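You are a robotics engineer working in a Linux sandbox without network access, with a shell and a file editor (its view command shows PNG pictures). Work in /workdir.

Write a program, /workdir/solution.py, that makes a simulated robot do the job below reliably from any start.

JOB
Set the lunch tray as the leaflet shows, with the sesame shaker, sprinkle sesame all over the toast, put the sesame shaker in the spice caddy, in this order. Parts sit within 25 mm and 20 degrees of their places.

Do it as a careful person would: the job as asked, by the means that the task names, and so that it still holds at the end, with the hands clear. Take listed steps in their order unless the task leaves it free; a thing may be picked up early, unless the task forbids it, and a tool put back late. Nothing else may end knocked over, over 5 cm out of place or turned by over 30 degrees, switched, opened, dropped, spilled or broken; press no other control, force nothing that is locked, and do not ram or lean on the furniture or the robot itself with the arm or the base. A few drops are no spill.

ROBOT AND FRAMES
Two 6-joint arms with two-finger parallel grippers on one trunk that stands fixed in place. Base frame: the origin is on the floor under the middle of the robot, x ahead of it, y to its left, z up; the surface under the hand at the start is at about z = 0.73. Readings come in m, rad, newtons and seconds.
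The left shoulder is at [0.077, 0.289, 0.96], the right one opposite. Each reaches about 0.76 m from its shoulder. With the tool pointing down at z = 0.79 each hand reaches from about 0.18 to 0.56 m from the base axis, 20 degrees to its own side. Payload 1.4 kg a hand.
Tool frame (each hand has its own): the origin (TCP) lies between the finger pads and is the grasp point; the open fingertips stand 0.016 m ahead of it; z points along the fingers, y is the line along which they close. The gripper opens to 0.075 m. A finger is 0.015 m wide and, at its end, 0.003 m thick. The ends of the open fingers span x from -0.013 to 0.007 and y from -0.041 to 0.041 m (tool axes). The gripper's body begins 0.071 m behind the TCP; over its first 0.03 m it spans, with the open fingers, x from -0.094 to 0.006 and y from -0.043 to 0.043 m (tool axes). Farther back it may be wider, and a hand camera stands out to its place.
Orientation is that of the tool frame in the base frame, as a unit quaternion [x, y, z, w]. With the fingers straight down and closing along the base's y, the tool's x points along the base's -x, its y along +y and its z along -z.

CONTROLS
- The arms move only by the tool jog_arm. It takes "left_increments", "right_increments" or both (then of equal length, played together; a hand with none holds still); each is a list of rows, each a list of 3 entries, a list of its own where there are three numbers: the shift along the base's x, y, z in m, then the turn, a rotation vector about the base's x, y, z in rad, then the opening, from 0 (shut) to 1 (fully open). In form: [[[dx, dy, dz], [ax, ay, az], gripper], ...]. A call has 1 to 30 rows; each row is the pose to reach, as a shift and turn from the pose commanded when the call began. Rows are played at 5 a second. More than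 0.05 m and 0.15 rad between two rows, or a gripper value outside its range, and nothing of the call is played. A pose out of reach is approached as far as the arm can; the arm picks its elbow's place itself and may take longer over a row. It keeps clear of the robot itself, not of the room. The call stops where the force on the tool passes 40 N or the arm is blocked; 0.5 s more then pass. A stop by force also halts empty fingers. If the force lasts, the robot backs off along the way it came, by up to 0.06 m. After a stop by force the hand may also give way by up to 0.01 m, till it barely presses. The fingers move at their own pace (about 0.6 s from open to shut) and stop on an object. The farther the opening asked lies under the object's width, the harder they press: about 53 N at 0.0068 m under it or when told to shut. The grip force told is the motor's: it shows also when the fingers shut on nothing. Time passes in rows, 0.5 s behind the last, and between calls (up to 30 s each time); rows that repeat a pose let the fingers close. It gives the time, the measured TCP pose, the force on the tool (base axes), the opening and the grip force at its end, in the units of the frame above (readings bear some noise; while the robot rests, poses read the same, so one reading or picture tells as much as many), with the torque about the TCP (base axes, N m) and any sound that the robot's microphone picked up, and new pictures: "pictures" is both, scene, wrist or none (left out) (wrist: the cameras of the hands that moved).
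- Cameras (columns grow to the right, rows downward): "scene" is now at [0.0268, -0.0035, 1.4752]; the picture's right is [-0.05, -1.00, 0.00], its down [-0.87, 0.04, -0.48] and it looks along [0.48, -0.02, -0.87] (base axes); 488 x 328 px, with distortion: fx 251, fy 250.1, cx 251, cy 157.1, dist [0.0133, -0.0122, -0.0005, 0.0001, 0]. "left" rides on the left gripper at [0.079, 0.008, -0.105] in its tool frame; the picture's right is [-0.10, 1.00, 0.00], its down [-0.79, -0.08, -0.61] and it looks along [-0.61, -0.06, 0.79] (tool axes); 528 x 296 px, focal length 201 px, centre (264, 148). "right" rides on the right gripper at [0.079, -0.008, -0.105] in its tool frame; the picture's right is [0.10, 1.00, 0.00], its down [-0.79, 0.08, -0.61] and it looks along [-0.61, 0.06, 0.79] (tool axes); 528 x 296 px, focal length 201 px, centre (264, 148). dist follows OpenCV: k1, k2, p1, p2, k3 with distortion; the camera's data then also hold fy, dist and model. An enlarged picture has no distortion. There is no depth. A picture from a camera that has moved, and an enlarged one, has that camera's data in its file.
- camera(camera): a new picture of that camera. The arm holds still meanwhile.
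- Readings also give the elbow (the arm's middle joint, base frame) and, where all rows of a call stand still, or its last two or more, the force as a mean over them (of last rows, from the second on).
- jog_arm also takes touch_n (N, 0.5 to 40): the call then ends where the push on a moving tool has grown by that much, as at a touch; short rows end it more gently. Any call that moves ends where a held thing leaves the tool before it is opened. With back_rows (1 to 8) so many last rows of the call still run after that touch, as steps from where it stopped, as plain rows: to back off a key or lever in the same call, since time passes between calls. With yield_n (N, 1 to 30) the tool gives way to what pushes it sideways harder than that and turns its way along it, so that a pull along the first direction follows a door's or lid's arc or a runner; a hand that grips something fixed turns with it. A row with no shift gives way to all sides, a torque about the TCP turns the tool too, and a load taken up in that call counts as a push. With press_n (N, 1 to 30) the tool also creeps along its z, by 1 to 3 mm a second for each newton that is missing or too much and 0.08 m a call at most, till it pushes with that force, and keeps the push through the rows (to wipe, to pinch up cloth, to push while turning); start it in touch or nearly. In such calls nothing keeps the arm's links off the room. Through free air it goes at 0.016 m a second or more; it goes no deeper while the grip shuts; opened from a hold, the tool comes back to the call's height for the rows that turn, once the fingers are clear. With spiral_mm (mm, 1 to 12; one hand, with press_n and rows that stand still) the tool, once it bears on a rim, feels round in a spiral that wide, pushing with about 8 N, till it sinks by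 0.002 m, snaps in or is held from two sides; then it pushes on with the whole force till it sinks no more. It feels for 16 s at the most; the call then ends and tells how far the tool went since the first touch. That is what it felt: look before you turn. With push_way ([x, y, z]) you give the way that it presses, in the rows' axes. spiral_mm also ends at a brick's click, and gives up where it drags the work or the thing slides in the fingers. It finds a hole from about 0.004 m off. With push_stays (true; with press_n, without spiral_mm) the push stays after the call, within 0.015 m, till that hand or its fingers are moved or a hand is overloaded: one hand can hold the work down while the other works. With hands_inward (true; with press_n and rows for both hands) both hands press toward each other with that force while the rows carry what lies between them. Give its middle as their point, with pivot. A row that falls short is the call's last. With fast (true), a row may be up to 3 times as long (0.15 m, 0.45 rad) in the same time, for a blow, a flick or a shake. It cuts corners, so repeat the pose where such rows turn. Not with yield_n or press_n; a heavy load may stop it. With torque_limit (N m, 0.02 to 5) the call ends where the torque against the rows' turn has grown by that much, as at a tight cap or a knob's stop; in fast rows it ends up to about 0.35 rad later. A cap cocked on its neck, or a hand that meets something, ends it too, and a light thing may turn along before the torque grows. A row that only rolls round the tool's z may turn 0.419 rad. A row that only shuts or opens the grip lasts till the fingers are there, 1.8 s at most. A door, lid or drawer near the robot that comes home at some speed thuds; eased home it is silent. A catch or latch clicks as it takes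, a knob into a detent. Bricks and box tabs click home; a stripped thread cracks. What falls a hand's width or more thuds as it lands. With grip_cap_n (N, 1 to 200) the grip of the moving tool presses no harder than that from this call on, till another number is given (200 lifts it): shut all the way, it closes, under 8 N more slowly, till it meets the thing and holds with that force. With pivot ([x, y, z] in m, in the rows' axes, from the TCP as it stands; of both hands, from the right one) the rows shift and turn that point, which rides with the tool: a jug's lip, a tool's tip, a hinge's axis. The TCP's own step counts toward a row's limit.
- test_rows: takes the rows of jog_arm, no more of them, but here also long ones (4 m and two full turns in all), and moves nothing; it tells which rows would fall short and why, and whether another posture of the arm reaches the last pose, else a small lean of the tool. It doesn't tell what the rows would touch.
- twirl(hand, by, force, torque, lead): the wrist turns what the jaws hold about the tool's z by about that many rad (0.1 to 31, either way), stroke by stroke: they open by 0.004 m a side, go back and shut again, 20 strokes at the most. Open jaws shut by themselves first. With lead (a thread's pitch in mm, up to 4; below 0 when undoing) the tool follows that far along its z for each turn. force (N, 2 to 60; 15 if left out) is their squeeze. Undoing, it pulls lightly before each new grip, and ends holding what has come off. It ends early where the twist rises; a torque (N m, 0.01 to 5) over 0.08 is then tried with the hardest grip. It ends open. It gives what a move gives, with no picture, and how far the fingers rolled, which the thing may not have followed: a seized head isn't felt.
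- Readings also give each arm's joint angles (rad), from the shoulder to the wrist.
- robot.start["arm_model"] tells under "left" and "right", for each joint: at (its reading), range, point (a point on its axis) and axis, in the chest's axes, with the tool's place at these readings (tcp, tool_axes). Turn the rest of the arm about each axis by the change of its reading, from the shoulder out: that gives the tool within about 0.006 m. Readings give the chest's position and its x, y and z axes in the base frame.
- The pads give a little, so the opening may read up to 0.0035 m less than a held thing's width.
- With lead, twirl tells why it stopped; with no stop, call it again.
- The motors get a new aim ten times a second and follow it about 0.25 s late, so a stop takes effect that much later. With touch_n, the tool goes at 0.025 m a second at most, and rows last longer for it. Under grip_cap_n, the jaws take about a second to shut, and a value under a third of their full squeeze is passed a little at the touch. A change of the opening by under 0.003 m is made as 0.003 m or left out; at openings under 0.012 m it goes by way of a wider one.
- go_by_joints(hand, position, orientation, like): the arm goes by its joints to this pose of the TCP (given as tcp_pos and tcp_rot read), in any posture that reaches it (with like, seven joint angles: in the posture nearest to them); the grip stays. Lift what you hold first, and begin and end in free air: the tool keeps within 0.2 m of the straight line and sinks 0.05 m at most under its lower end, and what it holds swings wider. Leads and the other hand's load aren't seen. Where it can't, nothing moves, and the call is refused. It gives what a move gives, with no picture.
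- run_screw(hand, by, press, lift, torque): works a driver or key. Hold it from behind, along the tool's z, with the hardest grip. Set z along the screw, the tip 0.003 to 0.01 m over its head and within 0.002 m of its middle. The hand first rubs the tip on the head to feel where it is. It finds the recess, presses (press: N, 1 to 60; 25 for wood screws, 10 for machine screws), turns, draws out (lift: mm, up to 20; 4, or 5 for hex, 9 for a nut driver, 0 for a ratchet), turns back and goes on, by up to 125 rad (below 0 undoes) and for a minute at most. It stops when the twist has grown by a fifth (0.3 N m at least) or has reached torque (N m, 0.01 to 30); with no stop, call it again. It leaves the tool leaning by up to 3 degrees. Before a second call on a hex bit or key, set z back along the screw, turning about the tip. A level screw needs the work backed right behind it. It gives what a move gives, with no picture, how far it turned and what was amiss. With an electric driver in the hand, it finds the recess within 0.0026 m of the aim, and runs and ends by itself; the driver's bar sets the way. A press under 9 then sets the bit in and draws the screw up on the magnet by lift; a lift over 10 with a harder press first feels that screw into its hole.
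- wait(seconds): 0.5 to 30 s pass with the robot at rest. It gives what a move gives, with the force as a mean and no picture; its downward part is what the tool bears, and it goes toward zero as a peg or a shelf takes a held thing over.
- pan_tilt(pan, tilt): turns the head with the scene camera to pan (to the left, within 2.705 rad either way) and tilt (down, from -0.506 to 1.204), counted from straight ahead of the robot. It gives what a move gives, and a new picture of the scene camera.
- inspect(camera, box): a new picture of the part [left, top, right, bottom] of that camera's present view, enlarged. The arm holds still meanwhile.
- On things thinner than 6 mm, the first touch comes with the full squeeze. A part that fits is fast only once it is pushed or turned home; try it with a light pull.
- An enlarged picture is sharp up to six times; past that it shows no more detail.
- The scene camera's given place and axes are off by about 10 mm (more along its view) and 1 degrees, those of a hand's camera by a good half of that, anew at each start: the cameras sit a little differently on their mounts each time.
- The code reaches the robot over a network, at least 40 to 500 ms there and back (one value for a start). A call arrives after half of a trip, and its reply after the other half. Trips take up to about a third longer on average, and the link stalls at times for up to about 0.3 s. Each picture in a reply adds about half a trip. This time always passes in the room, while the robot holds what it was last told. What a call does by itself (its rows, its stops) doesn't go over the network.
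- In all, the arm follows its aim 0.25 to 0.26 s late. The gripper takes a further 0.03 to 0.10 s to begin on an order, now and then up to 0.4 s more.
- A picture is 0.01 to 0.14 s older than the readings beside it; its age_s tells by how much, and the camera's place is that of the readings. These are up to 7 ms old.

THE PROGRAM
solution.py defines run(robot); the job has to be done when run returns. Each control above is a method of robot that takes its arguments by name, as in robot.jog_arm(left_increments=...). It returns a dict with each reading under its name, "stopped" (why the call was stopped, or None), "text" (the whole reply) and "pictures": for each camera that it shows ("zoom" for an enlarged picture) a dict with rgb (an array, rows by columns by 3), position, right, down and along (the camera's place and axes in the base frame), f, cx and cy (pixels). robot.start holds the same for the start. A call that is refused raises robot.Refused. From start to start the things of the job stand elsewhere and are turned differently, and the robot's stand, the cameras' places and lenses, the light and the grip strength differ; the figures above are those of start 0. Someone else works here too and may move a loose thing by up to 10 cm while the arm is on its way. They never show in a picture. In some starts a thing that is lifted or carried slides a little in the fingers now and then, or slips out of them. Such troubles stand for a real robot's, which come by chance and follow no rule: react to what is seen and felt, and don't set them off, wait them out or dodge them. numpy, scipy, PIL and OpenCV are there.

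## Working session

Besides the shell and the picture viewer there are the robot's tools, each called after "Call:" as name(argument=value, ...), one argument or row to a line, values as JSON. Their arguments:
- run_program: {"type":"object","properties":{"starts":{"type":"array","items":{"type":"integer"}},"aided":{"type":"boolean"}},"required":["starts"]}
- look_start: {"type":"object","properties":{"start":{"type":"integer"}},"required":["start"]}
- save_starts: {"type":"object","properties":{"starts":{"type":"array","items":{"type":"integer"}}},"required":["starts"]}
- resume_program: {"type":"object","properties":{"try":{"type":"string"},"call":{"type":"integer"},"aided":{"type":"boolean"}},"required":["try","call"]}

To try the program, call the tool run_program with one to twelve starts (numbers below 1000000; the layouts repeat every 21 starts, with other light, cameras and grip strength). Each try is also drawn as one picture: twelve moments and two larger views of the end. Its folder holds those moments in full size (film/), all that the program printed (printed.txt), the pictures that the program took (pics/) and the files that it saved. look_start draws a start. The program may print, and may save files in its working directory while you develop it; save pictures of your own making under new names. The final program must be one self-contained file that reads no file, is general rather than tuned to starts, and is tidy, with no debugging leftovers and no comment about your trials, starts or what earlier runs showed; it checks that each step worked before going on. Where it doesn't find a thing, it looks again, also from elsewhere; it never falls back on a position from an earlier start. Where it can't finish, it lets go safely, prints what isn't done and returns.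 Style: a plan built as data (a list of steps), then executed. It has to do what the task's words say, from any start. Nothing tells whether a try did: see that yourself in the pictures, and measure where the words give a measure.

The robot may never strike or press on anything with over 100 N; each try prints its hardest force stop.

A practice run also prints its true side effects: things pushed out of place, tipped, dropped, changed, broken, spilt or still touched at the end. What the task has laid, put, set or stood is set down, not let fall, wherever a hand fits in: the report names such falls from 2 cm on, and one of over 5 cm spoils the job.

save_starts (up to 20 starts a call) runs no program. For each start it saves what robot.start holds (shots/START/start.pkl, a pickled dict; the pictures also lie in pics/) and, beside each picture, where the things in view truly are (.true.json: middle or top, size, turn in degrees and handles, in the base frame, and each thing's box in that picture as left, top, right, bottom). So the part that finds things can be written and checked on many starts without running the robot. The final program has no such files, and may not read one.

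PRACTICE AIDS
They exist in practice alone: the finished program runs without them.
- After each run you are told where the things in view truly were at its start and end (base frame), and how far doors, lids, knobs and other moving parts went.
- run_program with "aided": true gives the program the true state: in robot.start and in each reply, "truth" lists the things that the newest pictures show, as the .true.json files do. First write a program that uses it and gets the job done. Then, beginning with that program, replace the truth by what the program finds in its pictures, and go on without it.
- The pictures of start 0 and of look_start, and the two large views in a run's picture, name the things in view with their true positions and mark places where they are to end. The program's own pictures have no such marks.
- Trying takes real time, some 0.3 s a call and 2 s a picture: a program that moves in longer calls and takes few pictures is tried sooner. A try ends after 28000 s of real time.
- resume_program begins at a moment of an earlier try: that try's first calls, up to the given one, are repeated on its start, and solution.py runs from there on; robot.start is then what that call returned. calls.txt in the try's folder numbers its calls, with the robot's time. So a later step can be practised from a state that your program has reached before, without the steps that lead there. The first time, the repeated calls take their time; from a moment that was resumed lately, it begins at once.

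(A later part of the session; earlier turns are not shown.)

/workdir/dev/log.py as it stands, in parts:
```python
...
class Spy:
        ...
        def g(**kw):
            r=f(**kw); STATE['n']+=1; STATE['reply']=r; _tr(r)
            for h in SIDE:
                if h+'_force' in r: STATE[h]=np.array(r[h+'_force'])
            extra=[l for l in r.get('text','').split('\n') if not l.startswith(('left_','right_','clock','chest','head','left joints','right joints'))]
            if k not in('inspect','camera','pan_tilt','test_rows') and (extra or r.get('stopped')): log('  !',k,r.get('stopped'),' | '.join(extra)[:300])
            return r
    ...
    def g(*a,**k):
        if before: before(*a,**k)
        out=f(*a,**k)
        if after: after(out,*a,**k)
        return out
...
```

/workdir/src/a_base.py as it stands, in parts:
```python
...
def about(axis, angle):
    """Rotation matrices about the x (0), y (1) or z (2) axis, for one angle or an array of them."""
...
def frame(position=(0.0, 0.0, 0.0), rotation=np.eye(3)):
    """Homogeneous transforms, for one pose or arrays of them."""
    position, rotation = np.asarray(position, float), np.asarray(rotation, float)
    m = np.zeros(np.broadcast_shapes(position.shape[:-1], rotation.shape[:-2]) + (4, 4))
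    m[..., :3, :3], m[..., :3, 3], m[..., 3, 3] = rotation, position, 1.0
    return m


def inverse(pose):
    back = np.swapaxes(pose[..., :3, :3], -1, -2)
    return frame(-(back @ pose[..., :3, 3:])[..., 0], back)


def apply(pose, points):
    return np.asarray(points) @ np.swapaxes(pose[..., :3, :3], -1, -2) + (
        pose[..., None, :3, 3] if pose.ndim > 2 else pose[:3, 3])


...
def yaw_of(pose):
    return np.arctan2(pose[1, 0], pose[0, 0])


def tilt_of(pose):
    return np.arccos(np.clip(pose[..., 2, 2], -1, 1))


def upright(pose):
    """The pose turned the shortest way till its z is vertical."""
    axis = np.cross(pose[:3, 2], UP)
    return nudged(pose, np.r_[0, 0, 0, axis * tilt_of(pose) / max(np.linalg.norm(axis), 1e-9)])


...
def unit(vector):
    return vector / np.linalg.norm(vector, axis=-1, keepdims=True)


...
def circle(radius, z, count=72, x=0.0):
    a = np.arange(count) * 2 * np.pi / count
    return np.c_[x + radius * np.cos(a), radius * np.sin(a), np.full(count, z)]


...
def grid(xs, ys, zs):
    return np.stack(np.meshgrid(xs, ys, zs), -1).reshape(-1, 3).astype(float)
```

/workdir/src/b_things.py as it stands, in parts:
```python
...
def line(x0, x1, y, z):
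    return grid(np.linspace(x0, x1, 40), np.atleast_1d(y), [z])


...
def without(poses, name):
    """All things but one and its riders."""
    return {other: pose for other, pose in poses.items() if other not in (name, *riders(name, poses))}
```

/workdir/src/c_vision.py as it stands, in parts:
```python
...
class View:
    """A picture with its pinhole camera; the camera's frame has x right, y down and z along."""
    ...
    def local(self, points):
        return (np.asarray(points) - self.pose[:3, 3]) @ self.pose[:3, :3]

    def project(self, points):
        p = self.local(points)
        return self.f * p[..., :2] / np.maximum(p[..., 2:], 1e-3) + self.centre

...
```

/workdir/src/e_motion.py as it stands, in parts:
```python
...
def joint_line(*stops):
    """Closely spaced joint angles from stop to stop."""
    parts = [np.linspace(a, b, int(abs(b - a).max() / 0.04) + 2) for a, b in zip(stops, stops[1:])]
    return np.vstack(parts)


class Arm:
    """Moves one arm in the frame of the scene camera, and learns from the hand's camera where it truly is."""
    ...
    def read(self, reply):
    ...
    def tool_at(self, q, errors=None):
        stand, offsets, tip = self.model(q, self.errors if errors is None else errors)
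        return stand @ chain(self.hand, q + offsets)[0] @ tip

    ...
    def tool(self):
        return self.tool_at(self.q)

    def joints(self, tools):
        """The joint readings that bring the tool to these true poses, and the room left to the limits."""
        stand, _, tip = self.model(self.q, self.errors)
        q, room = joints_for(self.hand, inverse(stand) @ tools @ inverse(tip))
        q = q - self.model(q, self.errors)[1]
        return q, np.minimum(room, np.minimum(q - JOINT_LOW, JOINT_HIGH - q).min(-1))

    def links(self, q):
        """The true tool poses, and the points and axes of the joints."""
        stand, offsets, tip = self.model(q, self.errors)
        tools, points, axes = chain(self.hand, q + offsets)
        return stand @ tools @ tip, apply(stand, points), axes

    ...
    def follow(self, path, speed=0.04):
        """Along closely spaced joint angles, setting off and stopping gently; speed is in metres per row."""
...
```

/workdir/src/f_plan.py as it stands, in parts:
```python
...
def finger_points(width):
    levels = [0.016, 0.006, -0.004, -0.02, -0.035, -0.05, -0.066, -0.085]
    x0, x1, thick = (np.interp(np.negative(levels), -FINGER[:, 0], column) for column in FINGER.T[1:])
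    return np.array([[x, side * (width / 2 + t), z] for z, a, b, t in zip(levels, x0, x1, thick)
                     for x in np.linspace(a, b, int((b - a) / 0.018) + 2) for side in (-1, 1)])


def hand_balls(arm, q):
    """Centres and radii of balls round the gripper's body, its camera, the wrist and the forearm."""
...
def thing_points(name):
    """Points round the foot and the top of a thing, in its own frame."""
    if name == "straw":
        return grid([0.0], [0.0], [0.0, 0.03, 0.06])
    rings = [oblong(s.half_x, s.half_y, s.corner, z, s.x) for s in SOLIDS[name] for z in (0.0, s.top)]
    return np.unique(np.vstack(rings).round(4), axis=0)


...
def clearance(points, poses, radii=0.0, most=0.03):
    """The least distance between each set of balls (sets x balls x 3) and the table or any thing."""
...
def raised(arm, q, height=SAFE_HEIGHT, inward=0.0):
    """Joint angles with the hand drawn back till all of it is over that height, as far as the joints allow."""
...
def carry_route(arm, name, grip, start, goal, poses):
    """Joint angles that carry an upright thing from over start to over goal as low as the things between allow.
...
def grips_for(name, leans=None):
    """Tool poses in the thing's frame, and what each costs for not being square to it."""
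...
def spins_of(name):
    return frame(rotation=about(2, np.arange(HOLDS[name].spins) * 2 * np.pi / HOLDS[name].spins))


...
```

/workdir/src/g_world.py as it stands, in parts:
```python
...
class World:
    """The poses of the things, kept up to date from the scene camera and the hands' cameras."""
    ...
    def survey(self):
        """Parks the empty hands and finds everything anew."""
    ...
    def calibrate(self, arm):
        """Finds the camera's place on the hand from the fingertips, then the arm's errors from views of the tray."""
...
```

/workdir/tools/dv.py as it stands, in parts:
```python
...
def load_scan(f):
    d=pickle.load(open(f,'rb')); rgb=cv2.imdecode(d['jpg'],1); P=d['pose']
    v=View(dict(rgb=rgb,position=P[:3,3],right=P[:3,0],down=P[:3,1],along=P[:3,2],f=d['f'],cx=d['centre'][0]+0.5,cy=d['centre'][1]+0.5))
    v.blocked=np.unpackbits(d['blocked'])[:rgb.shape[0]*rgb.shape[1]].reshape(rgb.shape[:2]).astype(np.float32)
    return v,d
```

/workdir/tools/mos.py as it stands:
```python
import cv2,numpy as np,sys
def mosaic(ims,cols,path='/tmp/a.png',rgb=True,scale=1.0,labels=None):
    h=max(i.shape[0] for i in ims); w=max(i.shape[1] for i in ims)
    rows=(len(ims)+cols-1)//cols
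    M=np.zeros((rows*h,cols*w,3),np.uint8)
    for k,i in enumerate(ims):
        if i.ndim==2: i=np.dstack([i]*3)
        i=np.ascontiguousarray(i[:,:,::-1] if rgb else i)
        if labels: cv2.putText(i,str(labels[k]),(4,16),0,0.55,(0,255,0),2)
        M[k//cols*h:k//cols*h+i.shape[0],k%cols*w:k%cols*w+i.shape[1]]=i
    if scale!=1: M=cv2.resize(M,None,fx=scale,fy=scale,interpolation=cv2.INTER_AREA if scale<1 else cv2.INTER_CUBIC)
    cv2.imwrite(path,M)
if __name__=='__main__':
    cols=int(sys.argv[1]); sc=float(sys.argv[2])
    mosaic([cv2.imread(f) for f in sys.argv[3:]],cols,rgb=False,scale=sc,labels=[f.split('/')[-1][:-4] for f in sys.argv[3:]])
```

```bash
cd /workdir; L(){ awk -F'[][]' -v a=$2 -v b=$3 '$2>=a && $2<=b' runs/$1/log.txt | cut -c1-${4:-230}; }; L 040_start2 88 104 250; echo; L 040_start2 360 455 200 | sed 's/ tra .*| / | /'
```

```text
[91] scan missing  tra0.86 lea1.00 pla0.97 toa0.77 bow0.72 mil0.82 jel0.91 man0.84 sal0.96 spo1.00 str0.83 sha0.70 cad0.81
[91] TAKE salad right tilt 17 at [-43.7  -1.   38.8] cpu 8
[94] look r salad d [ 1 -3  1 -2 -4 -7] tra 0.45/20 pla 0.00/4 bow 0.43/7 jel 0.83/41 sal 1.00/44 spo 0.86/28 str 0.76/37 | salad pos [ 423.6 -386.1  730. ] tilt 0.0 TRUE [0.404, -0.391, 0.747] z0 0.73 tilt 0 yaw -92.0
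[96] look r salad d [ 0  0  0  2 -1  0] tra 0.41/17 bow 0.00/4 jel 0.78/41 sal 0.81/59 spo 1.00/39 str 0.62/48 | salad pos [ 424.3 -386.2  729.9] tilt 0.0 TRUE [0.404, -0.391, 0.747] z0 0.73 tilt 0 yaw -92.0
[100]   MOVED sprout salad dish [ 404. -391.  747.] -> [ 415. -392.  762.] tilt 34 yaw -92.0 -91.0
[101]   MOVED sprout salad dish [ 415. -392.  762.] -> [ 409. -392.  764.] tilt 39 yaw -91.0 -92.0
[101]   fingers 0.000 width 0.0000 grip 39.4 F [-0.2  0.1  3. ]
[102]   MOVED sprout salad dish [ 409. -392.  764.] -> [ 417. -392.  763.] tilt 35 yaw -92.0 -92.0
[102]   fingers 0.016 width 0.0160 grip 0.1 F [ 0.8 -0.5  0.4]
[102] TROUBLE the fingers didn't close on the salad
[103]   MOVED sprout salad dish [ 417. -392.  763.] -> [ 429. -392.  747.] tilt 0 yaw -92.0 -78.0

[360] look l shaker d [ 0  1  1  0 -6 -2] | shaker pos [541.7 181.2 729.8] tilt 0
[363]   reach err [  2.5   0.7   1.7   2.5 -16.2  -4.8] F [ 0.9 -0.3 -1.9]
[367]   fingers 0.000 width 0.0412 grip 23.3 F [-1.3 -0.5  0.3]
[370] look l None d [ 0  0  0 -2  3  2] | shaker pos [541.2 180.1 741.7] tilt 0.0 TRUE [0.524, 0.172, 0.7
[373]   travel heights [12. 12.] cost 0.27
[374] look l None d [0 0 0 0 0 0] sha 0.42/19 | shaker pos [300.5 438.3 742.8] tilt 0.4 TRUE [0.287, 0.435, 0.788] z0 0.745 tilt 0 yaw 139.0
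[376] look l None d [0 0 0 0 0 0] sha 0.47/19 | shaker pos [299.8 441.1 743.7] tilt 0.3 TRUE [0.285, 0.438, 0.788] z0 0.745 tilt 0 yaw 139.0
[379]   fingers 0.052 width 0.0523 grip 0.1 F [-0.8 -0.1 -0.2]
[380] TROUBLE the shaker can't be tipped over the toast with this grip
[387] sticks_out True
[387] scan missing  tra0.66 lea1.00 pla0.95 toa0.77 bow0.75 mil0.65 jel0.91 man0.93 sal0.96 spo1.00 sha0.66 cad0.82
[387] TAKE shaker left tilt 56 at [-0.3 -1.1 49.9] cpu 24
[390] look l shaker d [ 0  1  0  1 -1 -1] sha 0.38/16 cad 0.63/52 | shaker pos [304.  428.5 730. ] tilt 0.0 TRUE [0.291, 0.427, 0.773] z0 0.73 tilt 0 yaw 162.0
[392] look l shaker d [ 0  0  0  0 -1  0] sha 1.00/16 cad 0.92/36 | shaker pos [305.4 430.2 730. ] tilt 0.0 TRUE [0.291, 0.427, 0.773] z0 0.73 tilt 0 yaw 162.0
[397]   fingers 0.000 width 0.0414 grip 22.5 F [-0.5 -0.6  5.1]
[401] look l None d [0 0 0 0 0 0] sha 0.89/27 | shaker pos [307.4 431.1 741.4] tilt 0.4 TRUE [0.292, 0.427, 0.784] z0 0.741 tilt 1 yaw 162.0
[403]   travel heights [12. 12.] cost 0.07
[404] seeds [0 0 0 0 0 0 0 0 0] n 72 on 3 
[407]   MOVED toast plate [351. -30. 744.] -> [351. -48. 744.] tilt 0 yaw -92.0 -94.0
[407]   travel heights [12.3 93.7] cost 0.52
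[408] TROUBLE the plate isn't where it was
[408] look l plate d [0 0 0 0 0 0] | shaker pos [361.  -42.3 824.3] tilt 0.5 TRUE [0.344, -0.046, 0.867]
[411]   travel heights [94.3 12. ] cost 0.52
[417] sticks_out True
[417] scan missing  tra0.67 lea1.00 pla0.92 toa0.76 bow0.73 mil0.66 jel0.92 man0.95 sal0.96 spo1.00 cad0.77
[419]   travel heights [12.5 12.5] cost 0.08
[420] look l None d [0 0 0 0 0 0] sha 0.93/27 | shaker pos [302.3 440.3 744.7] tilt 0.6 TRUE [0.285, 0.436, 0.787] z0 0.744 tilt 1 yaw 162.0
[423] look l None d [0 0 0 0 0 0] sha 0.89/27 | shaker pos [300.6 438.5 744.5] tilt 0.1 TRUE [0.283, 0.435, 0.787] z0 0.743 tilt 0 yaw 162.0
[428]   fingers 0.052 width 0.0521 grip 0.0 F [-3.5 -7.3 16. ]
[429] TAKE plate right tilt 17 at [-33.   87.7  23.8] cpu 26
[432] look r plate d [-1  0 -1  0  5  1] | plate pos [370.5 -44.7 733.9] tilt 0.1 TRUE [0.351, -0.048, 0.744] z0 0.734 tilt 0 yaw
[436] look r plate d [ 1  0  0  0 -2  1] | plate pos [370.  -44.8 733.9] tilt 0.1 TRUE [0.351, -0.048, 0.744] z0 0.734 tilt 0 ya
[442]   MOVED toast plate [351. -48. 744.] -> [358. -46. 745.] tilt 1 yaw -94.0 -89.0
[442]   MOVED sprout salad dish [ 457. -128.  751.] -> [ 467. -133.  751.] tilt 0 yaw -76.0 -80.0
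[442]   fingers 0.000 width 0.0040 grip 51.1 F [ 0.2 -1.4  1.5]
[445] look r None d [ 0  0  0  0  0 -1] | plate pos [375.5 -40.4 802.3] tilt 1.0 TRUE [0.357, -0.043, 0.811] z0 0.799 tilt 1 yaw -89.0
[448]   reach err [ 0.3  1.1 -3.   4.6 -3.5 -2.8] F [-2.3 -2.8 -2.8]
[449] look r None d [-1  0  0  0  2  1] | plate pos [369.3 -46.  805.7] tilt 0.3 TRUE [0.351, -0.048, 0.815] z0 0.805 tilt 0 yaw -91.0
[451]   ! jog_arm None right hand out of reach, approached as far as the arm can: row 8 (row 8: the arm would meet the other arm; short by 0.02 m and 0.017 rad)
[451] TROUBLE the right arm was stopped: out of reach
[454]   travel heights [73.1 22.5] cost 0.54
```

View /workdir/runs/040_start1/v456.jpg

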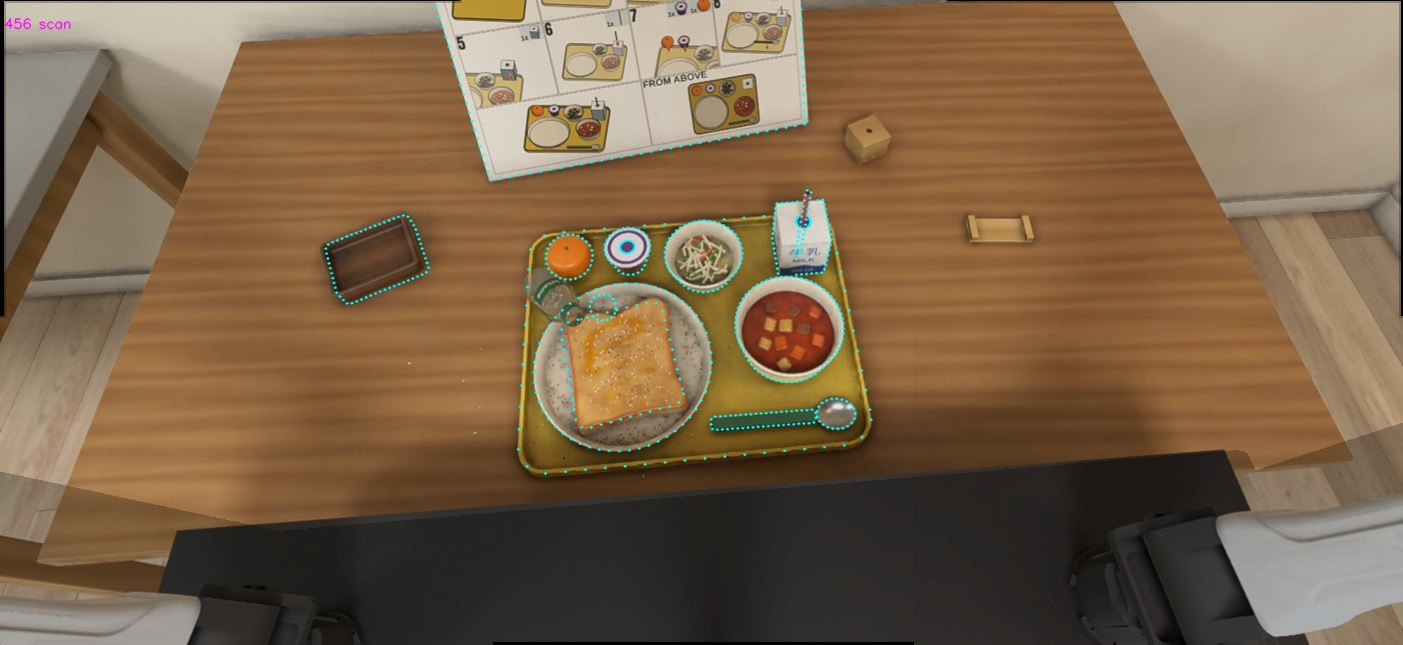

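```bash
cd /workdir; grep -l "left the tool" runs/*/log.txt runs/*/printed.txt 2>/dev/null; grep -H "left the tool" runs/*/log.txt | cut -c1-110; ls runs | awk -F_ '{a[$1]=a[$1] " " substr($2,6)} END{for(k in a) print k, a[k]}' | sort | tail -16
```

```text
runs/030_start1/log.txt
runs/034_start8/log.txt
runs/040_start1/log.txt
runs/040_start4/log.txt
runs/020_start0/printed.txt
runs/021_start0/printed.txt
runs/030_start1/log.txt:[141]   ! jog_arm stopped in row 24 (right hand): the held thing left the tool; the co
runs/034_start8/log.txt:[40]   ! jog_arm stopped in row 9 (right hand): the held thing left the tool; the comm
runs/040_start1/log.txt:[447]   ! jog_arm stopped in row 15 (left hand): the held thing left the tool; the com
runs/040_start4/log.txt:[261]   ! jog_arm stopped in row 19 (right hand): the held thing left the tool; the co
025  0
026  0
027  0
028  0
029  0
030  0 1
031  1
032  1 2 3 4
033  1
034  1 2 3 4 7 8
035  0
036  0
037  0
038  0
039  0
040  1 2 3 4
```

```bash
cd /workdir; sed -n 403,409p runs/040_start2/calls.txt; cat > solution.py <<'E'
import cv2, numpy as np
def run(robot):
    s=robot.start
    print({k:np.round(s[k],3).tolist() for k in ('left_tcp_pos','left_tcp_rot','left_joint angles','left_force')})
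    a=robot.inspect(camera='scene',box=[100,60,340,240])['pictures']['zoom']['rgb']
    cv2.imwrite('z.png',a[...,::-1])
E
python tools/mos.py 2 1 runs/040_start2/v401.jpg runs/040_start2/v408.jpg
```

```text
403 707.0 s jog_arm
404 707.0 s inspect
405 708.5 s jog_arm
406 712.1 s jog_arm
407 716.1 s jog_arm
408 716.2 s camera
409 717.8 s jog_arm
```

Call:
resume_program(
  try="040_start2",
  call=407,
)

```text
start 2: the program ran to its end; ended at 716 s after 1 calls; force stops 0; side effects: ln shaker is still touched; picture: runs/041_start2/film.png
truly, at the start (base frame, m): lunch tray middle [0.376, -0.103, 0.738], turned -92.0 degrees; toast plate middle [0.321, 0.273, 0.74], turned -90.0 degrees; goulash bowl middle [0.268, -0.386, 0.758], turned -12.0 degrees; sprout salad dish middle [0.404, -0.391, 0.747], turned -92.0 degrees; small milk pack middle [0.406, -0.497, 0.766], turned -64.0 degrees; mandarin middle [0.375, -0.59, 0.75], turned -21.0 degrees; grape jelly cup middle [0.59, -0.416, 0.747], turned 43.0 degrees; school spoon middle [0.503, -0.443, 0.746], turned -100.0 degrees; drinking straw middle [0.579, -0.337, 0.797], turned -78.0 degrees; sesame shaker middle [0.527, 0.173, 0.773], turned 4.0 degrees; honey toast middle [0.321, 0.273, 0.743]; caddy top [0.538, 0.283, 0.735], turned -99.0 degrees; spoon rest middle [0.504, -0.435, 0.736], turned -100.0 degrees; straw holder middle [0.579, -0.337, 0.747], turned -78.0 degrees; spice caddy middle [0.538, 0.283, 0.741], turned -99.0 degrees
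truly, at the end (base frame, m): lunch tray middle [0.376, -0.104, 0.738], turned -92.0 degrees; toast plate middle [0.351, -0.048, 0.744], turned -94.0 degrees; goulash bowl middle [0.348, -0.21, 0.762], turned -12.0 degrees; sprout salad dish middle [0.457, -0.128, 0.751], turned -76.0 degrees; small milk pack middle [0.463, -0.241, 0.77], turned -92.0 degrees; mandarin middle [0.475, 0.024, 0.754], turned -21.0 degrees; grape jelly cup middle [0.479, -0.044, 0.751], turned -49.0 degrees; school spoon middle [0.267, -0.186, 0.738], turned -92.0 degrees; drinking straw middle [0.462, -0.24, 0.799], turned -92.0 degrees; sesame shaker middle [0.344, -0.046, 0.867], turned 117.0 degrees; honey toast middle [0.351, -0.05, 0.747]; caddy top [0.538, 0.283, 0.735], turned -99.0 degrees; school lunch leaflet middle [0.72, -0.001, 0.863], turned -84.0 degrees; straw holder middle [0.587, -0.336, 0.747], turned -78.0 degrees; spice caddy middle [0.538, 0.283, 0.741], turned -99.0 degrees; spoon rest middle [0.504, -0.435, 0.736], turned -100.0 degrees
{'left_tcp_pos': [0.337, -0.048, 0.879], 'left_tcp_rot': [0.846, 0.244, 0.462, -0.103], 'left_joint angles': [1.265, 0.979, 0.0, 1.25, 1.197, 2.531, -1.168], 'left_force': [1.3, -1.3, -0.1]}
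```

```bash
cd /workdir; python tools/mos.py 2 0.8 runs/041_start2/z.png runs/040_start2/v408.jpg; ls runs/041_start2/film | head -20
```

```text
00_0s.png
01_34s.png
02_68s.png
03_93s.png
04_120s.png
05_173s.png
06_222s.png
07_319s.png
08_396s.png
09_491s.png
10_680s.png
11_716s.png
```

View /workdir/runs/041_start2/z.png

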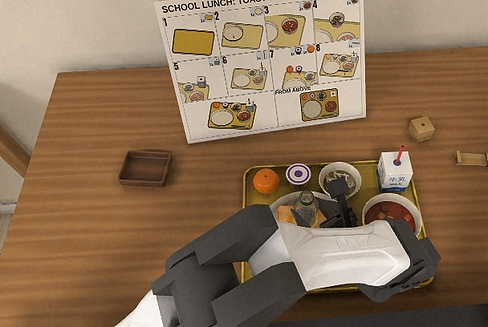

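```bash
cd /workdir; cat tools/dv.py | head -60; cat tools/build.sh; cat dev/t_resume.py; cat /tmp/p1.py
```

```text
import sys,glob,pickle,time
sys.path[:0]=['/workdir/tools']
from mos import mosaic
import os
for _f in sorted(glob.glob('/workdir/src/*.py')): exec(compile(open(_f).read(),_f,'exec'))
np.set_printoptions(precision=3,suppress=True,linewidth=170)
NAMES={'tray':'lunch tray','plate':'toast plate','bowl':'goulash bowl','salad':'sprout salad dish','milk':'small milk pack','mandarin':'mandarin','jelly':'grape jelly cup','spoon':'school spoon','straw':'drinking straw','shaker':'sesame shaker','caddy':'caddy'}
def true_poses(T):
    P={}
    for k,n in NAMES.items():
        if n in T:
            t=T[n]; c=t.get('centre',t.get('top')); z=t['foot_top_z'][0] if 'foot_top_z' in t else 0.73
            P[k]=frame([c[0],c[1],z],about(2,np.radians(t['yaw'])))
    return P
def draw(view,poses,scale=1):
    im=np.clip(view.rgb,0,255).astype(np.uint8); im[view.blocked>0]//=2
    im=cv2.resize(im,None,fx=scale,fy=scale,interpolation=cv2.INTER_CUBIC)
    for name,col,pts,nrm in visible_edges(view,poses,list(poses)):
        for u in view.project(pts): cv2.circle(im,tuple(np.round(((u+0.5)*scale-0.5)*16).astype(int)),16,(0,255,255),-1,cv2.LINE_AA,4)
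    return im
def tool_of(r,h): return frame(r[h+'_tcp_pos'],Rotation.from_quat(r[h+'_tcp_rot']).as_matrix())
def q_of(r,h): return np.delete(r[h+'_joint angles'],2)
def block_hand(v,mount,width):
    keep=v.pose; v.pose=mount
    for s in (-1,1):
        c=finger_corners(width,s)
        for k in range(3): v.block(c[4*k:4*k+8],3)
    v.block(BODY_CORNERS,3); v.pose=keep
def load_scan(f):
    d=pickle.load(open(f,'rb')); rgb=cv2.imdecode(d['jpg'],1); P=d['pose']
    v=View(dict(rgb=rgb,position=P[:3,3],right=P[:3,0],down=P[:3,1],along=P[:3,2],f=d['f'],cx=d['centre'][0]+0.5,cy=d['centre'][1]+0.5))
    v.blocked=np.unpackbits(d['blocked'])[:rgb.shape[0]*rgb.shape[1]].reshape(rgb.shape[:2]).astype(np.float32)
    return v,d
#!/bin/bash
# usage: build.sh [extra dev file ...]  -> solution.py
cd /workdir; cat src/*.py "$@" > solution.py; python3 -m py_compile solution.py && wc -l solution.py
_wi=World.__init__
def _winit(self,robot):
    _wi(self,robot); self.taken={'straw','spoon'}
World.__init__=_winit
exec(open('/workdir/tools/dv.py').read())
import json
PL={'plate':(-72,-31),'bowl':(106,-24),'salad':(25,83),'milk':(136,90),'straw':(136,90),'mandarin':(-135,98),'jelly':(-62,100),'spoon':(86,-107),'shaker':None}
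class R: pass
def layout(i):
    T={}
    for f in glob.glob(f'shots/{i}/pics/*.true.json'):
        j=json.load(open(f)); j=j if isinstance(j,list) else j.get('things',j)
        for t in j: T[t['name']]=t
    if i<10: T.update(pickle.load(open(f'runs/007_start{i}/survey.pkl','rb'))['T'])
    return T
def setup(i):
    T=layout(i); P=true_poses(T); r=R(); r.start=pickle.load(open(f'shots/{i}/start.pkl','rb'))
    arms=[Arm(r,h) for h in SIDE]
    y=yaw_of(P['tray']); y=y if abs(wrap(y+np.radians(125)))<np.pi/2 else y+np.pi
    P['tray']=frame(P['tray'][:3,3],about(2,y)); P['robot']=frame([0,0,TABLE])
    if 'plate' in P: P['toast']=P['plate']@frame(rotation=about(2,np.pi/2))
    if 'spoon' in P: P['rest']=P['spoon']
    if 'straw' in P: P['holder']=P['straw']
    if 'caddy' in P: P['caddy'][2,3]=TABLE
    P['leaflet']=frame([P['tray'][0,3]+0.25,P['tray'][1,3],TABLE],about(2,-np.pi/2))
    return P,arms
for i in map(int,sys.argv[1:]):
    P,arms=setup(i); s=''
    for n,xy in PL.items():
        t0=time.time(); fur=None
        if n=='shaker':
            if 'caddy' not in P: continue
            goal=P['caddy']@frame([0,0,CADDY_FLOOR]); spots=apply(P['toast'],grid([-0.033,0.033],[-0.033,0.033],[0.022]))
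            fur=lambda a,g: choose_pour(a,g,spots,P)[0]
        else: goal=P['tray']@frame([xy[0]/1000,xy[1]/1000,TRAY_FLOOR])
        if n=='straw': fur=sight_cost; goal=shifted(goal,0.003*UP)
        if n in P:
            c=choose_grip(arms,n,P[n],goal,P,fur)
            if c is None:
                r=choose_relay(arms,n,goal,P,fur) if n!='straw' else None
                s+=' %s:%s'%(n[:3],'NONE' if r is None else 'RELAY(%.2f,%.2f)'%tuple(r[:2,3]))
            else: s+=' %s:%s%.1f/%d'%(n[:3],c[1].hand[0],c[0],180-np.degrees(tilt_of(c[2])))
            if time.time()-t0>5: s+='[%ds]'%(time.time()-t0)
        else: s+=' %s:?'%n[:3]
        if n=='plate': P['toast']=goal
        P[n]=goal
    print(i,s,flush=True)
```

```bash
cd /workdir; cat > /tmp/c1.py <<'E'
exec(open('/workdir/tools/dv.py').read())
class R: pass
r=R(); r.start=pickle.load(open('shots/2/start.pkl','rb')); arm=Arm(r,'left')
v,d=load_scan('runs/040_start2/s387.pkl'); P=d['poses']
q=np.delete([1.265,0.979,0.0,1.25,1.197,2.531,-1.168],2); tool=arm.tool_at(q)
print('tool',tool)
for cand in [g@x for g in spins_of('shaker')[:1] for x in grips_for('shaker')[0]]:
    if abs(180-np.degrees(tilt_of(cand))-56)<1 and cand[2,0]>0: grip=cand
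end=upright(tool@inverse(grip)); print(end[:3,3],np.degrees(yaw_of(end)))
end[:3,3]=[0.361,-0.042,0.824-0.012]
st=frame([0.30,0.44,0.73],about(2,yaw_of(end)+np.radians(162-117)))
o=without(P,'shaker'); w=carry_route(arm,'shaker',grip,st,end,o); print(w[0],w[2])
carried=np.vstack([thing_points('shaker'),apply(grip,finger_points(0.042))])
for q in w[1][::2]:
    t=arm.tool_at(q)@inverse(grip); c,rad=hand_balls(arm,q[None])
    print((t[:3,3]*1000).round(),np.degrees(yaw_of(t)).round(),q.round(2),'cl %.0f %.0f'%(1000*clearance(apply(t,carried)[None],o)[0],1000*clearance(c,o,rad)[0]))
E
python /tmp/c1.py
```

```text
tool [[ 0.463  0.512  0.724  0.336]
 [ 0.326 -0.858  0.398 -0.048]
 [ 0.824  0.052 -0.564  0.876]
 [ 0.     0.     0.     1.   ]]
[ 0.338 -0.05   0.826] 30.819892460229827
0.5189177701547543 [0.742 0.824]
[300. 440. 742.] 76.0 [ 0.09  0.63  2.72 -0.44  2.55 -1.84] cl 12 18
[302. 416. 742.] 74.0 [ 0.21  0.63  2.69 -0.29  2.56 -1.71] cl 12 21
[304. 392. 742.] 71.0 [ 0.32  0.63  2.65 -0.15  2.57 -1.58] cl 12 23
[308. 367. 742.] 69.0 [ 0.42  0.64  2.6  -0.01  2.56 -1.47] cl 12 23
[313. 344. 742.] 67.0 [ 0.52  0.66  2.54  0.12  2.56 -1.37] cl 12 22
[321. 320. 742.] 65.0 [ 0.59  0.68  2.47  0.22  2.55 -1.31] cl 12 23
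[330. 297. 742.] 62.0 [ 0.65  0.7   2.39  0.3   2.54 -1.28] cl 12 23
[341. 274. 742.] 60.0 [ 0.7   0.72  2.31  0.36  2.54 -1.26] cl 12 23
[354. 251. 742.] 58.0 [ 0.74  0.75  2.23  0.41  2.54 -1.26] cl 12 23
[367. 228. 742.] 56.0 [ 0.77  0.78  2.15  0.46  2.54 -1.28] cl 12 10
[380. 205. 748.] 53.0 [ 0.79  0.79  2.07  0.51  2.55 -1.3 ] cl 14 9
[392. 182. 748.] 51.0 [ 0.82  0.82  1.99  0.54  2.55 -1.32] cl 13 6
[401. 159. 750.] 49.0 [ 0.85  0.85  1.9   0.58  2.55 -1.34] cl 14 6
[408. 135. 753.] 47.0 [ 0.88  0.88  1.83  0.62  2.55 -1.36] cl 16 9
[411. 111. 761.] 44.0 [ 0.91  0.89  1.75  0.68  2.55 -1.37] cl 15 17
[411.  87. 766.] 42.0 [ 0.95  0.91  1.68  0.73  2.55 -1.36] cl 12 21
[406.  62. 775.] 40.0 [ 1.    0.92  1.6   0.8   2.55 -1.35] cl 19 30
[398.  36. 789.] 38.0 [ 1.05  0.93  1.52  0.89  2.55 -1.33] cl 30 30
[388.  10. 804.] 35.0 [ 1.1   0.94  1.43  0.99  2.55 -1.31] cl 30 24
[375. -16. 819.] 33.0 [ 1.16  0.95  1.33  1.1   2.54 -1.28] cl 30 16
[361. -42. 824.] 31.0 [ 1.21  1.    1.22  1.18  2.54 -1.26] cl 30 18
```

```bash
cd /workdir; cat > /tmp/c2.py <<'E'
exec(open('/workdir/tools/dv.py').read())
g=pickle.load(open('runs/006_start0/geo.pkl','rb'))
print(type(g),len(g))
it=g.items() if isinstance(g,dict) else enumerate(g)
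for k,v in it:
    print(k,type(v),[(a,b['rgb'].shape) for a,b in v['pictures'].items()] if isinstance(v,dict) and 'pictures' in v else (list(v)[:8] if isinstance(v,dict) else len(v)))
E
python /tmp/c2.py
```

```text
<class 'dict'> 21
g1 <class 'tuple'> 2
gz1 <class 'tuple'> 2
g0.5 <class 'tuple'> 2
gz0.5 <class 'tuple'> 2
g0.1 <class 'tuple'> 2
gz0.1 <class 'tuple'> 2
g0 <class 'tuple'> 2
gz0 <class 'tuple'> 2
right[0.38, -0.08, 0.83] <class 'tuple'> 2
goulash bowl <class 'tuple'> 2
sprout salad dish <class 'tuple'> 2
mandarin <class 'tuple'> 2
grape jelly cup <class 'tuple'> 2
school spoon <class 'tuple'> 2
drinking straw <class 'tuple'> 2
left[0.4, 0.12, 0.83] <class 'tuple'> 2
toast plate <class 'tuple'> 2
sesame shaker <class 'tuple'> 2
caddy <class 'tuple'> 2
shakertop <class 'tuple'> 2
leaf <class 'tuple'> 2
```

```bash
cd /workdir; cat > dev/t_shape.py <<'E'

import pickle
def run(robot):
    w=World(robot); w.survey(); arm=w.arms[0]; w.calibrate(arm); out=[]
    for pitch,yaw,roll in ((1.5,-0.6,0),(1.5,-0.6,1.57),(1.5,-0.6,-1.57),(1.5,-1.6,0),(1.5,0.5,0)):
        tool=frame([0.50,0.05,1.05],about(2,yaw)@about(1,pitch)@about(2,np.pi+roll))
        best=max([tool,tool@frame(rotation=about(2,np.pi))],key=lambda t:arm.joints(t)[1])
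        q,room=arm.joints(best); print(room,q.round(2))
        if room<0: continue
        arm.follow(joint_line(arm.q,raised(arm,arm.q,0.95),q))
        pic=robot.inspect(camera='scene',box=[90,30,330,191])['pictures']['zoom']
        pic2=robot.inspect(camera='scene',box=[150,60,300,161])['pictures']['zoom']
        out.append((pic,pic2,w.eye,arm.q.copy(),arm.errors.copy(),arm.width))
    pickle.dump(out,open('shape.pkl','wb'))
E
tools/build.sh dev/t_shape.py
```

```text
1697 solution.py
```

Call:
run_program(
  starts=[0],
)

```text
start 0: the program ran to its end; ended at 76 s after 34 calls; force stops 0; side effects: none; picture: runs/042_start0/film.png
truly, at the start (base frame, m): lunch tray middle [0.417, -0.001, 0.738], turned -80.0 degrees; toast plate middle [0.366, 0.338, 0.74], turned -78.0 degrees; goulash bowl middle [0.3, -0.295, 0.758], turned -89.0 degrees; sprout salad dish middle [0.428, -0.292, 0.747], turned -99.0 degrees; small milk pack middle [0.253, -0.449, 0.766], turned -90.0 degrees; mandarin middle [0.439, -0.428, 0.75], turned 102.0 degrees; grape jelly cup middle [0.451, -0.569, 0.747], turned -43.0 degrees; school spoon middle [0.532, -0.384, 0.746], turned -102.0 degrees; drinking straw middle [0.583, -0.26, 0.797], turned -108.0 degrees; sesame shaker middle [0.607, 0.265, 0.773], turned 20.0 degrees; honey toast middle [0.367, 0.338, 0.743]; caddy top [0.589, 0.389, 0.735], turned -86.0 degrees; spoon rest middle [0.533, -0.377, 0.736], turned -102.0 degrees
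truly, at the end (base frame, m): lunch tray middle [0.417, -0.001, 0.738], turned -80.0 degrees; toast plate middle [0.366, 0.338, 0.74], turned -78.0 degrees; goulash bowl middle [0.3, -0.295, 0.758], turned -89.0 degrees; sprout salad dish middle [0.428, -0.292, 0.747], turned -99.0 degrees; small milk pack middle [0.253, -0.449, 0.766], turned -90.0 degrees; mandarin middle [0.439, -0.428, 0.75], turned 102.0 degrees; grape jelly cup middle [0.451, -0.569, 0.747], turned -43.0 degrees; school spoon middle [0.532, -0.384, 0.746], turned -102.0 degrees; drinking straw middle [0.583, -0.26, 0.797], turned -108.0 degrees; sesame shaker middle [0.607, 0.265, 0.773], turned 20.0 degrees; honey toast middle [0.367, 0.338, 0.743]; school lunch leaflet middle [0.763, -0.006, 0.863], turned -87.0 degrees; straw holder middle [0.583, -0.26, 0.747], turned -108.0 degrees
0.6384691052876867 [ 0.42  0.26  2.14 -0.87  1.39 -0.05]
0.471344136640651 [ 0.31  0.4   2.15 -1.02  1.28  1.53]
0.47293394942943023 [ 0.31  0.4   2.15 -1.02  1.28  1.53]
0.11204100941627818 [ 0.16  0.74  1.53 -1.18  0.16  0.46]
0.26491491518337673 [ 0.78  0.6   1.69 -0.94  2.84 -0.31]
```

```bash
cd /workdir; cat > /tmp/c3.py <<'E'
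exec(open('/workdir/tools/dv.py').read())
class R: pass
r=R(); r.start=pickle.load(open('shots/0/start.pkl','rb')); arm=Arm(r,'left')
ims=[]
for pic,pic2,eye,q,err,width in pickle.load(open('runs/042_start0/shape.pkl','rb')):
    v=View(pic,pose=eye); arm.errors=err; S=3
    im=cv2.resize(np.clip(v.rgb*1.6,0,255).astype(np.uint8),None,fx=S,fy=S,interpolation=cv2.INTER_CUBIC)
    c,rad=hand_balls(arm,q[None]); m=np.zeros(im.shape[:2],np.uint8)
    for p,rr in zip(c[0],rad):
        u=(v.project(p)+0.5)*S; cv2.circle(m,tuple(u.astype(int)),int(S*v.f*rr/np.linalg.norm(v.local(p))),1,-1)
    cs,_=cv2.findContours(m,cv2.RETR_LIST,cv2.CHAIN_APPROX_NONE); cv2.drawContours(im,cs,-1,(0,255,255),1)
    for u in (v.project(apply(arm.tool_at(q),finger_points(width)))+0.5)*S: cv2.circle(im,tuple(u.astype(int)),2,(255,0,0),-1)
    u=((v.project(arm.links(q)[1][4]*0.65+0.35*arm.tool_at(q)[:3,3]))*S).astype(int)
    ims.append(cv2.getRectSubPix(im,(760,660),(float(u[0]),float(u[1]))))
ims.pop(2)
cv2.imwrite('/tmp/a.png',np.vstack([np.hstack(ims[:2]),np.hstack(ims[2:])])[...,::-1])
E
python /tmp/c3.py
```

```text
(no output)
```

View /tmp/a.png

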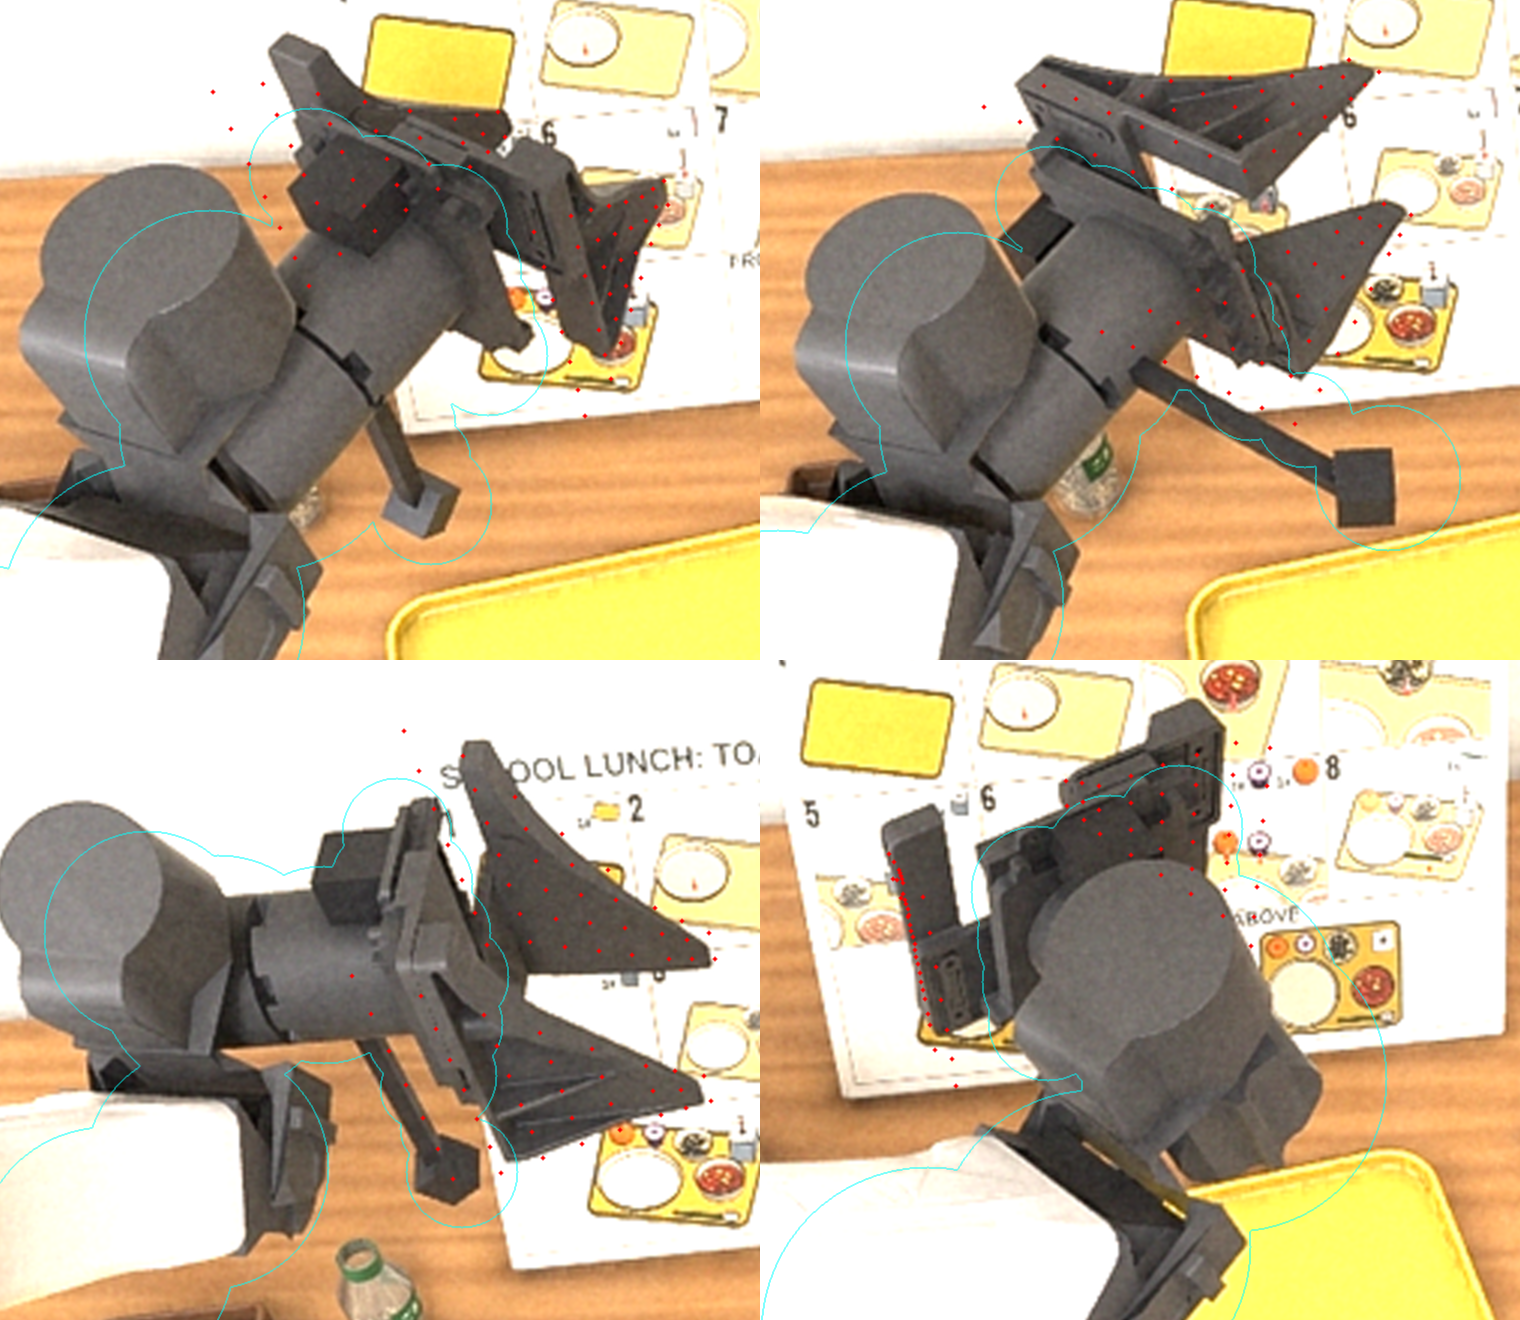

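```bash
cd /workdir; cat > /tmp/c3.py <<'E'
exec(open('/workdir/tools/dv.py').read())
class R: pass
r=R(); r.start=pickle.load(open('shots/0/start.pkl','rb')); arm=Arm(r,'left')
ims=[]
for pic,pic2,eye,q,err,width in pickle.load(open('runs/042_start0/shape.pkl','rb')):
    v=View(pic,pose=eye); arm.errors=err; S=2.4
    im=cv2.resize(np.clip(v.rgb*1.6,0,255).astype(np.uint8),None,fx=S,fy=S,interpolation=cv2.INTER_CUBIC)
    tool,J,A=arm.links(q)
    def ring(c,ax,r,col):
        a=unit(np.cross(ax,[0.3,0.5,0.1])); b=np.cross(ax,a); t=np.linspace(0,6.283,40)[:,None]
        cv2.polylines(im,[((v.project(c+r*(np.cos(t)*a+np.sin(t)*b))+0.5)*S).astype(np.int32)],False,col,1)
    def box(lo,hi,col):
        c=grid(*zip(lo,hi)); u=((v.project(apply(tool,c))+0.5)*S).astype(int)
        for i in range(8):
            for j in range(i):
                if (c[i]!=c[j]).sum()==1: cv2.line(im,tuple(u[i]),tuple(u[j]),col,1)
    ring(J[4]+0.09*A[4],A[4],0.031,(0,255,0)); ring(J[4]+0.105*A[4],A[4],0.031,(255,255,0))
    for s in (-1,1):
        ring(J[3]+s*0.04*A[3],A[3],0.035,(255,0,255))
        box([-0.094,s*0.0375,-0.073],[0.006,s*0.066,-0.064],(255,0,0))
    box([-0.094,-0.043,-0.101],[0.006,0.043,-0.075],(0,255,255))
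    u=((v.project(J[4]*0.65+0.35*tool[:3,3]))*S).astype(int)
    ims.append(cv2.getRectSubPix(im,(660,560),(float(u[0]),float(u[1]))))
ims.pop(2)
cv2.imwrite('/tmp/a.png',np.vstack([np.hstack(ims[:2]),np.hstack(ims[2:])])[...,::-1])
E
python /tmp/c3.py
```

```text
(no output)
```

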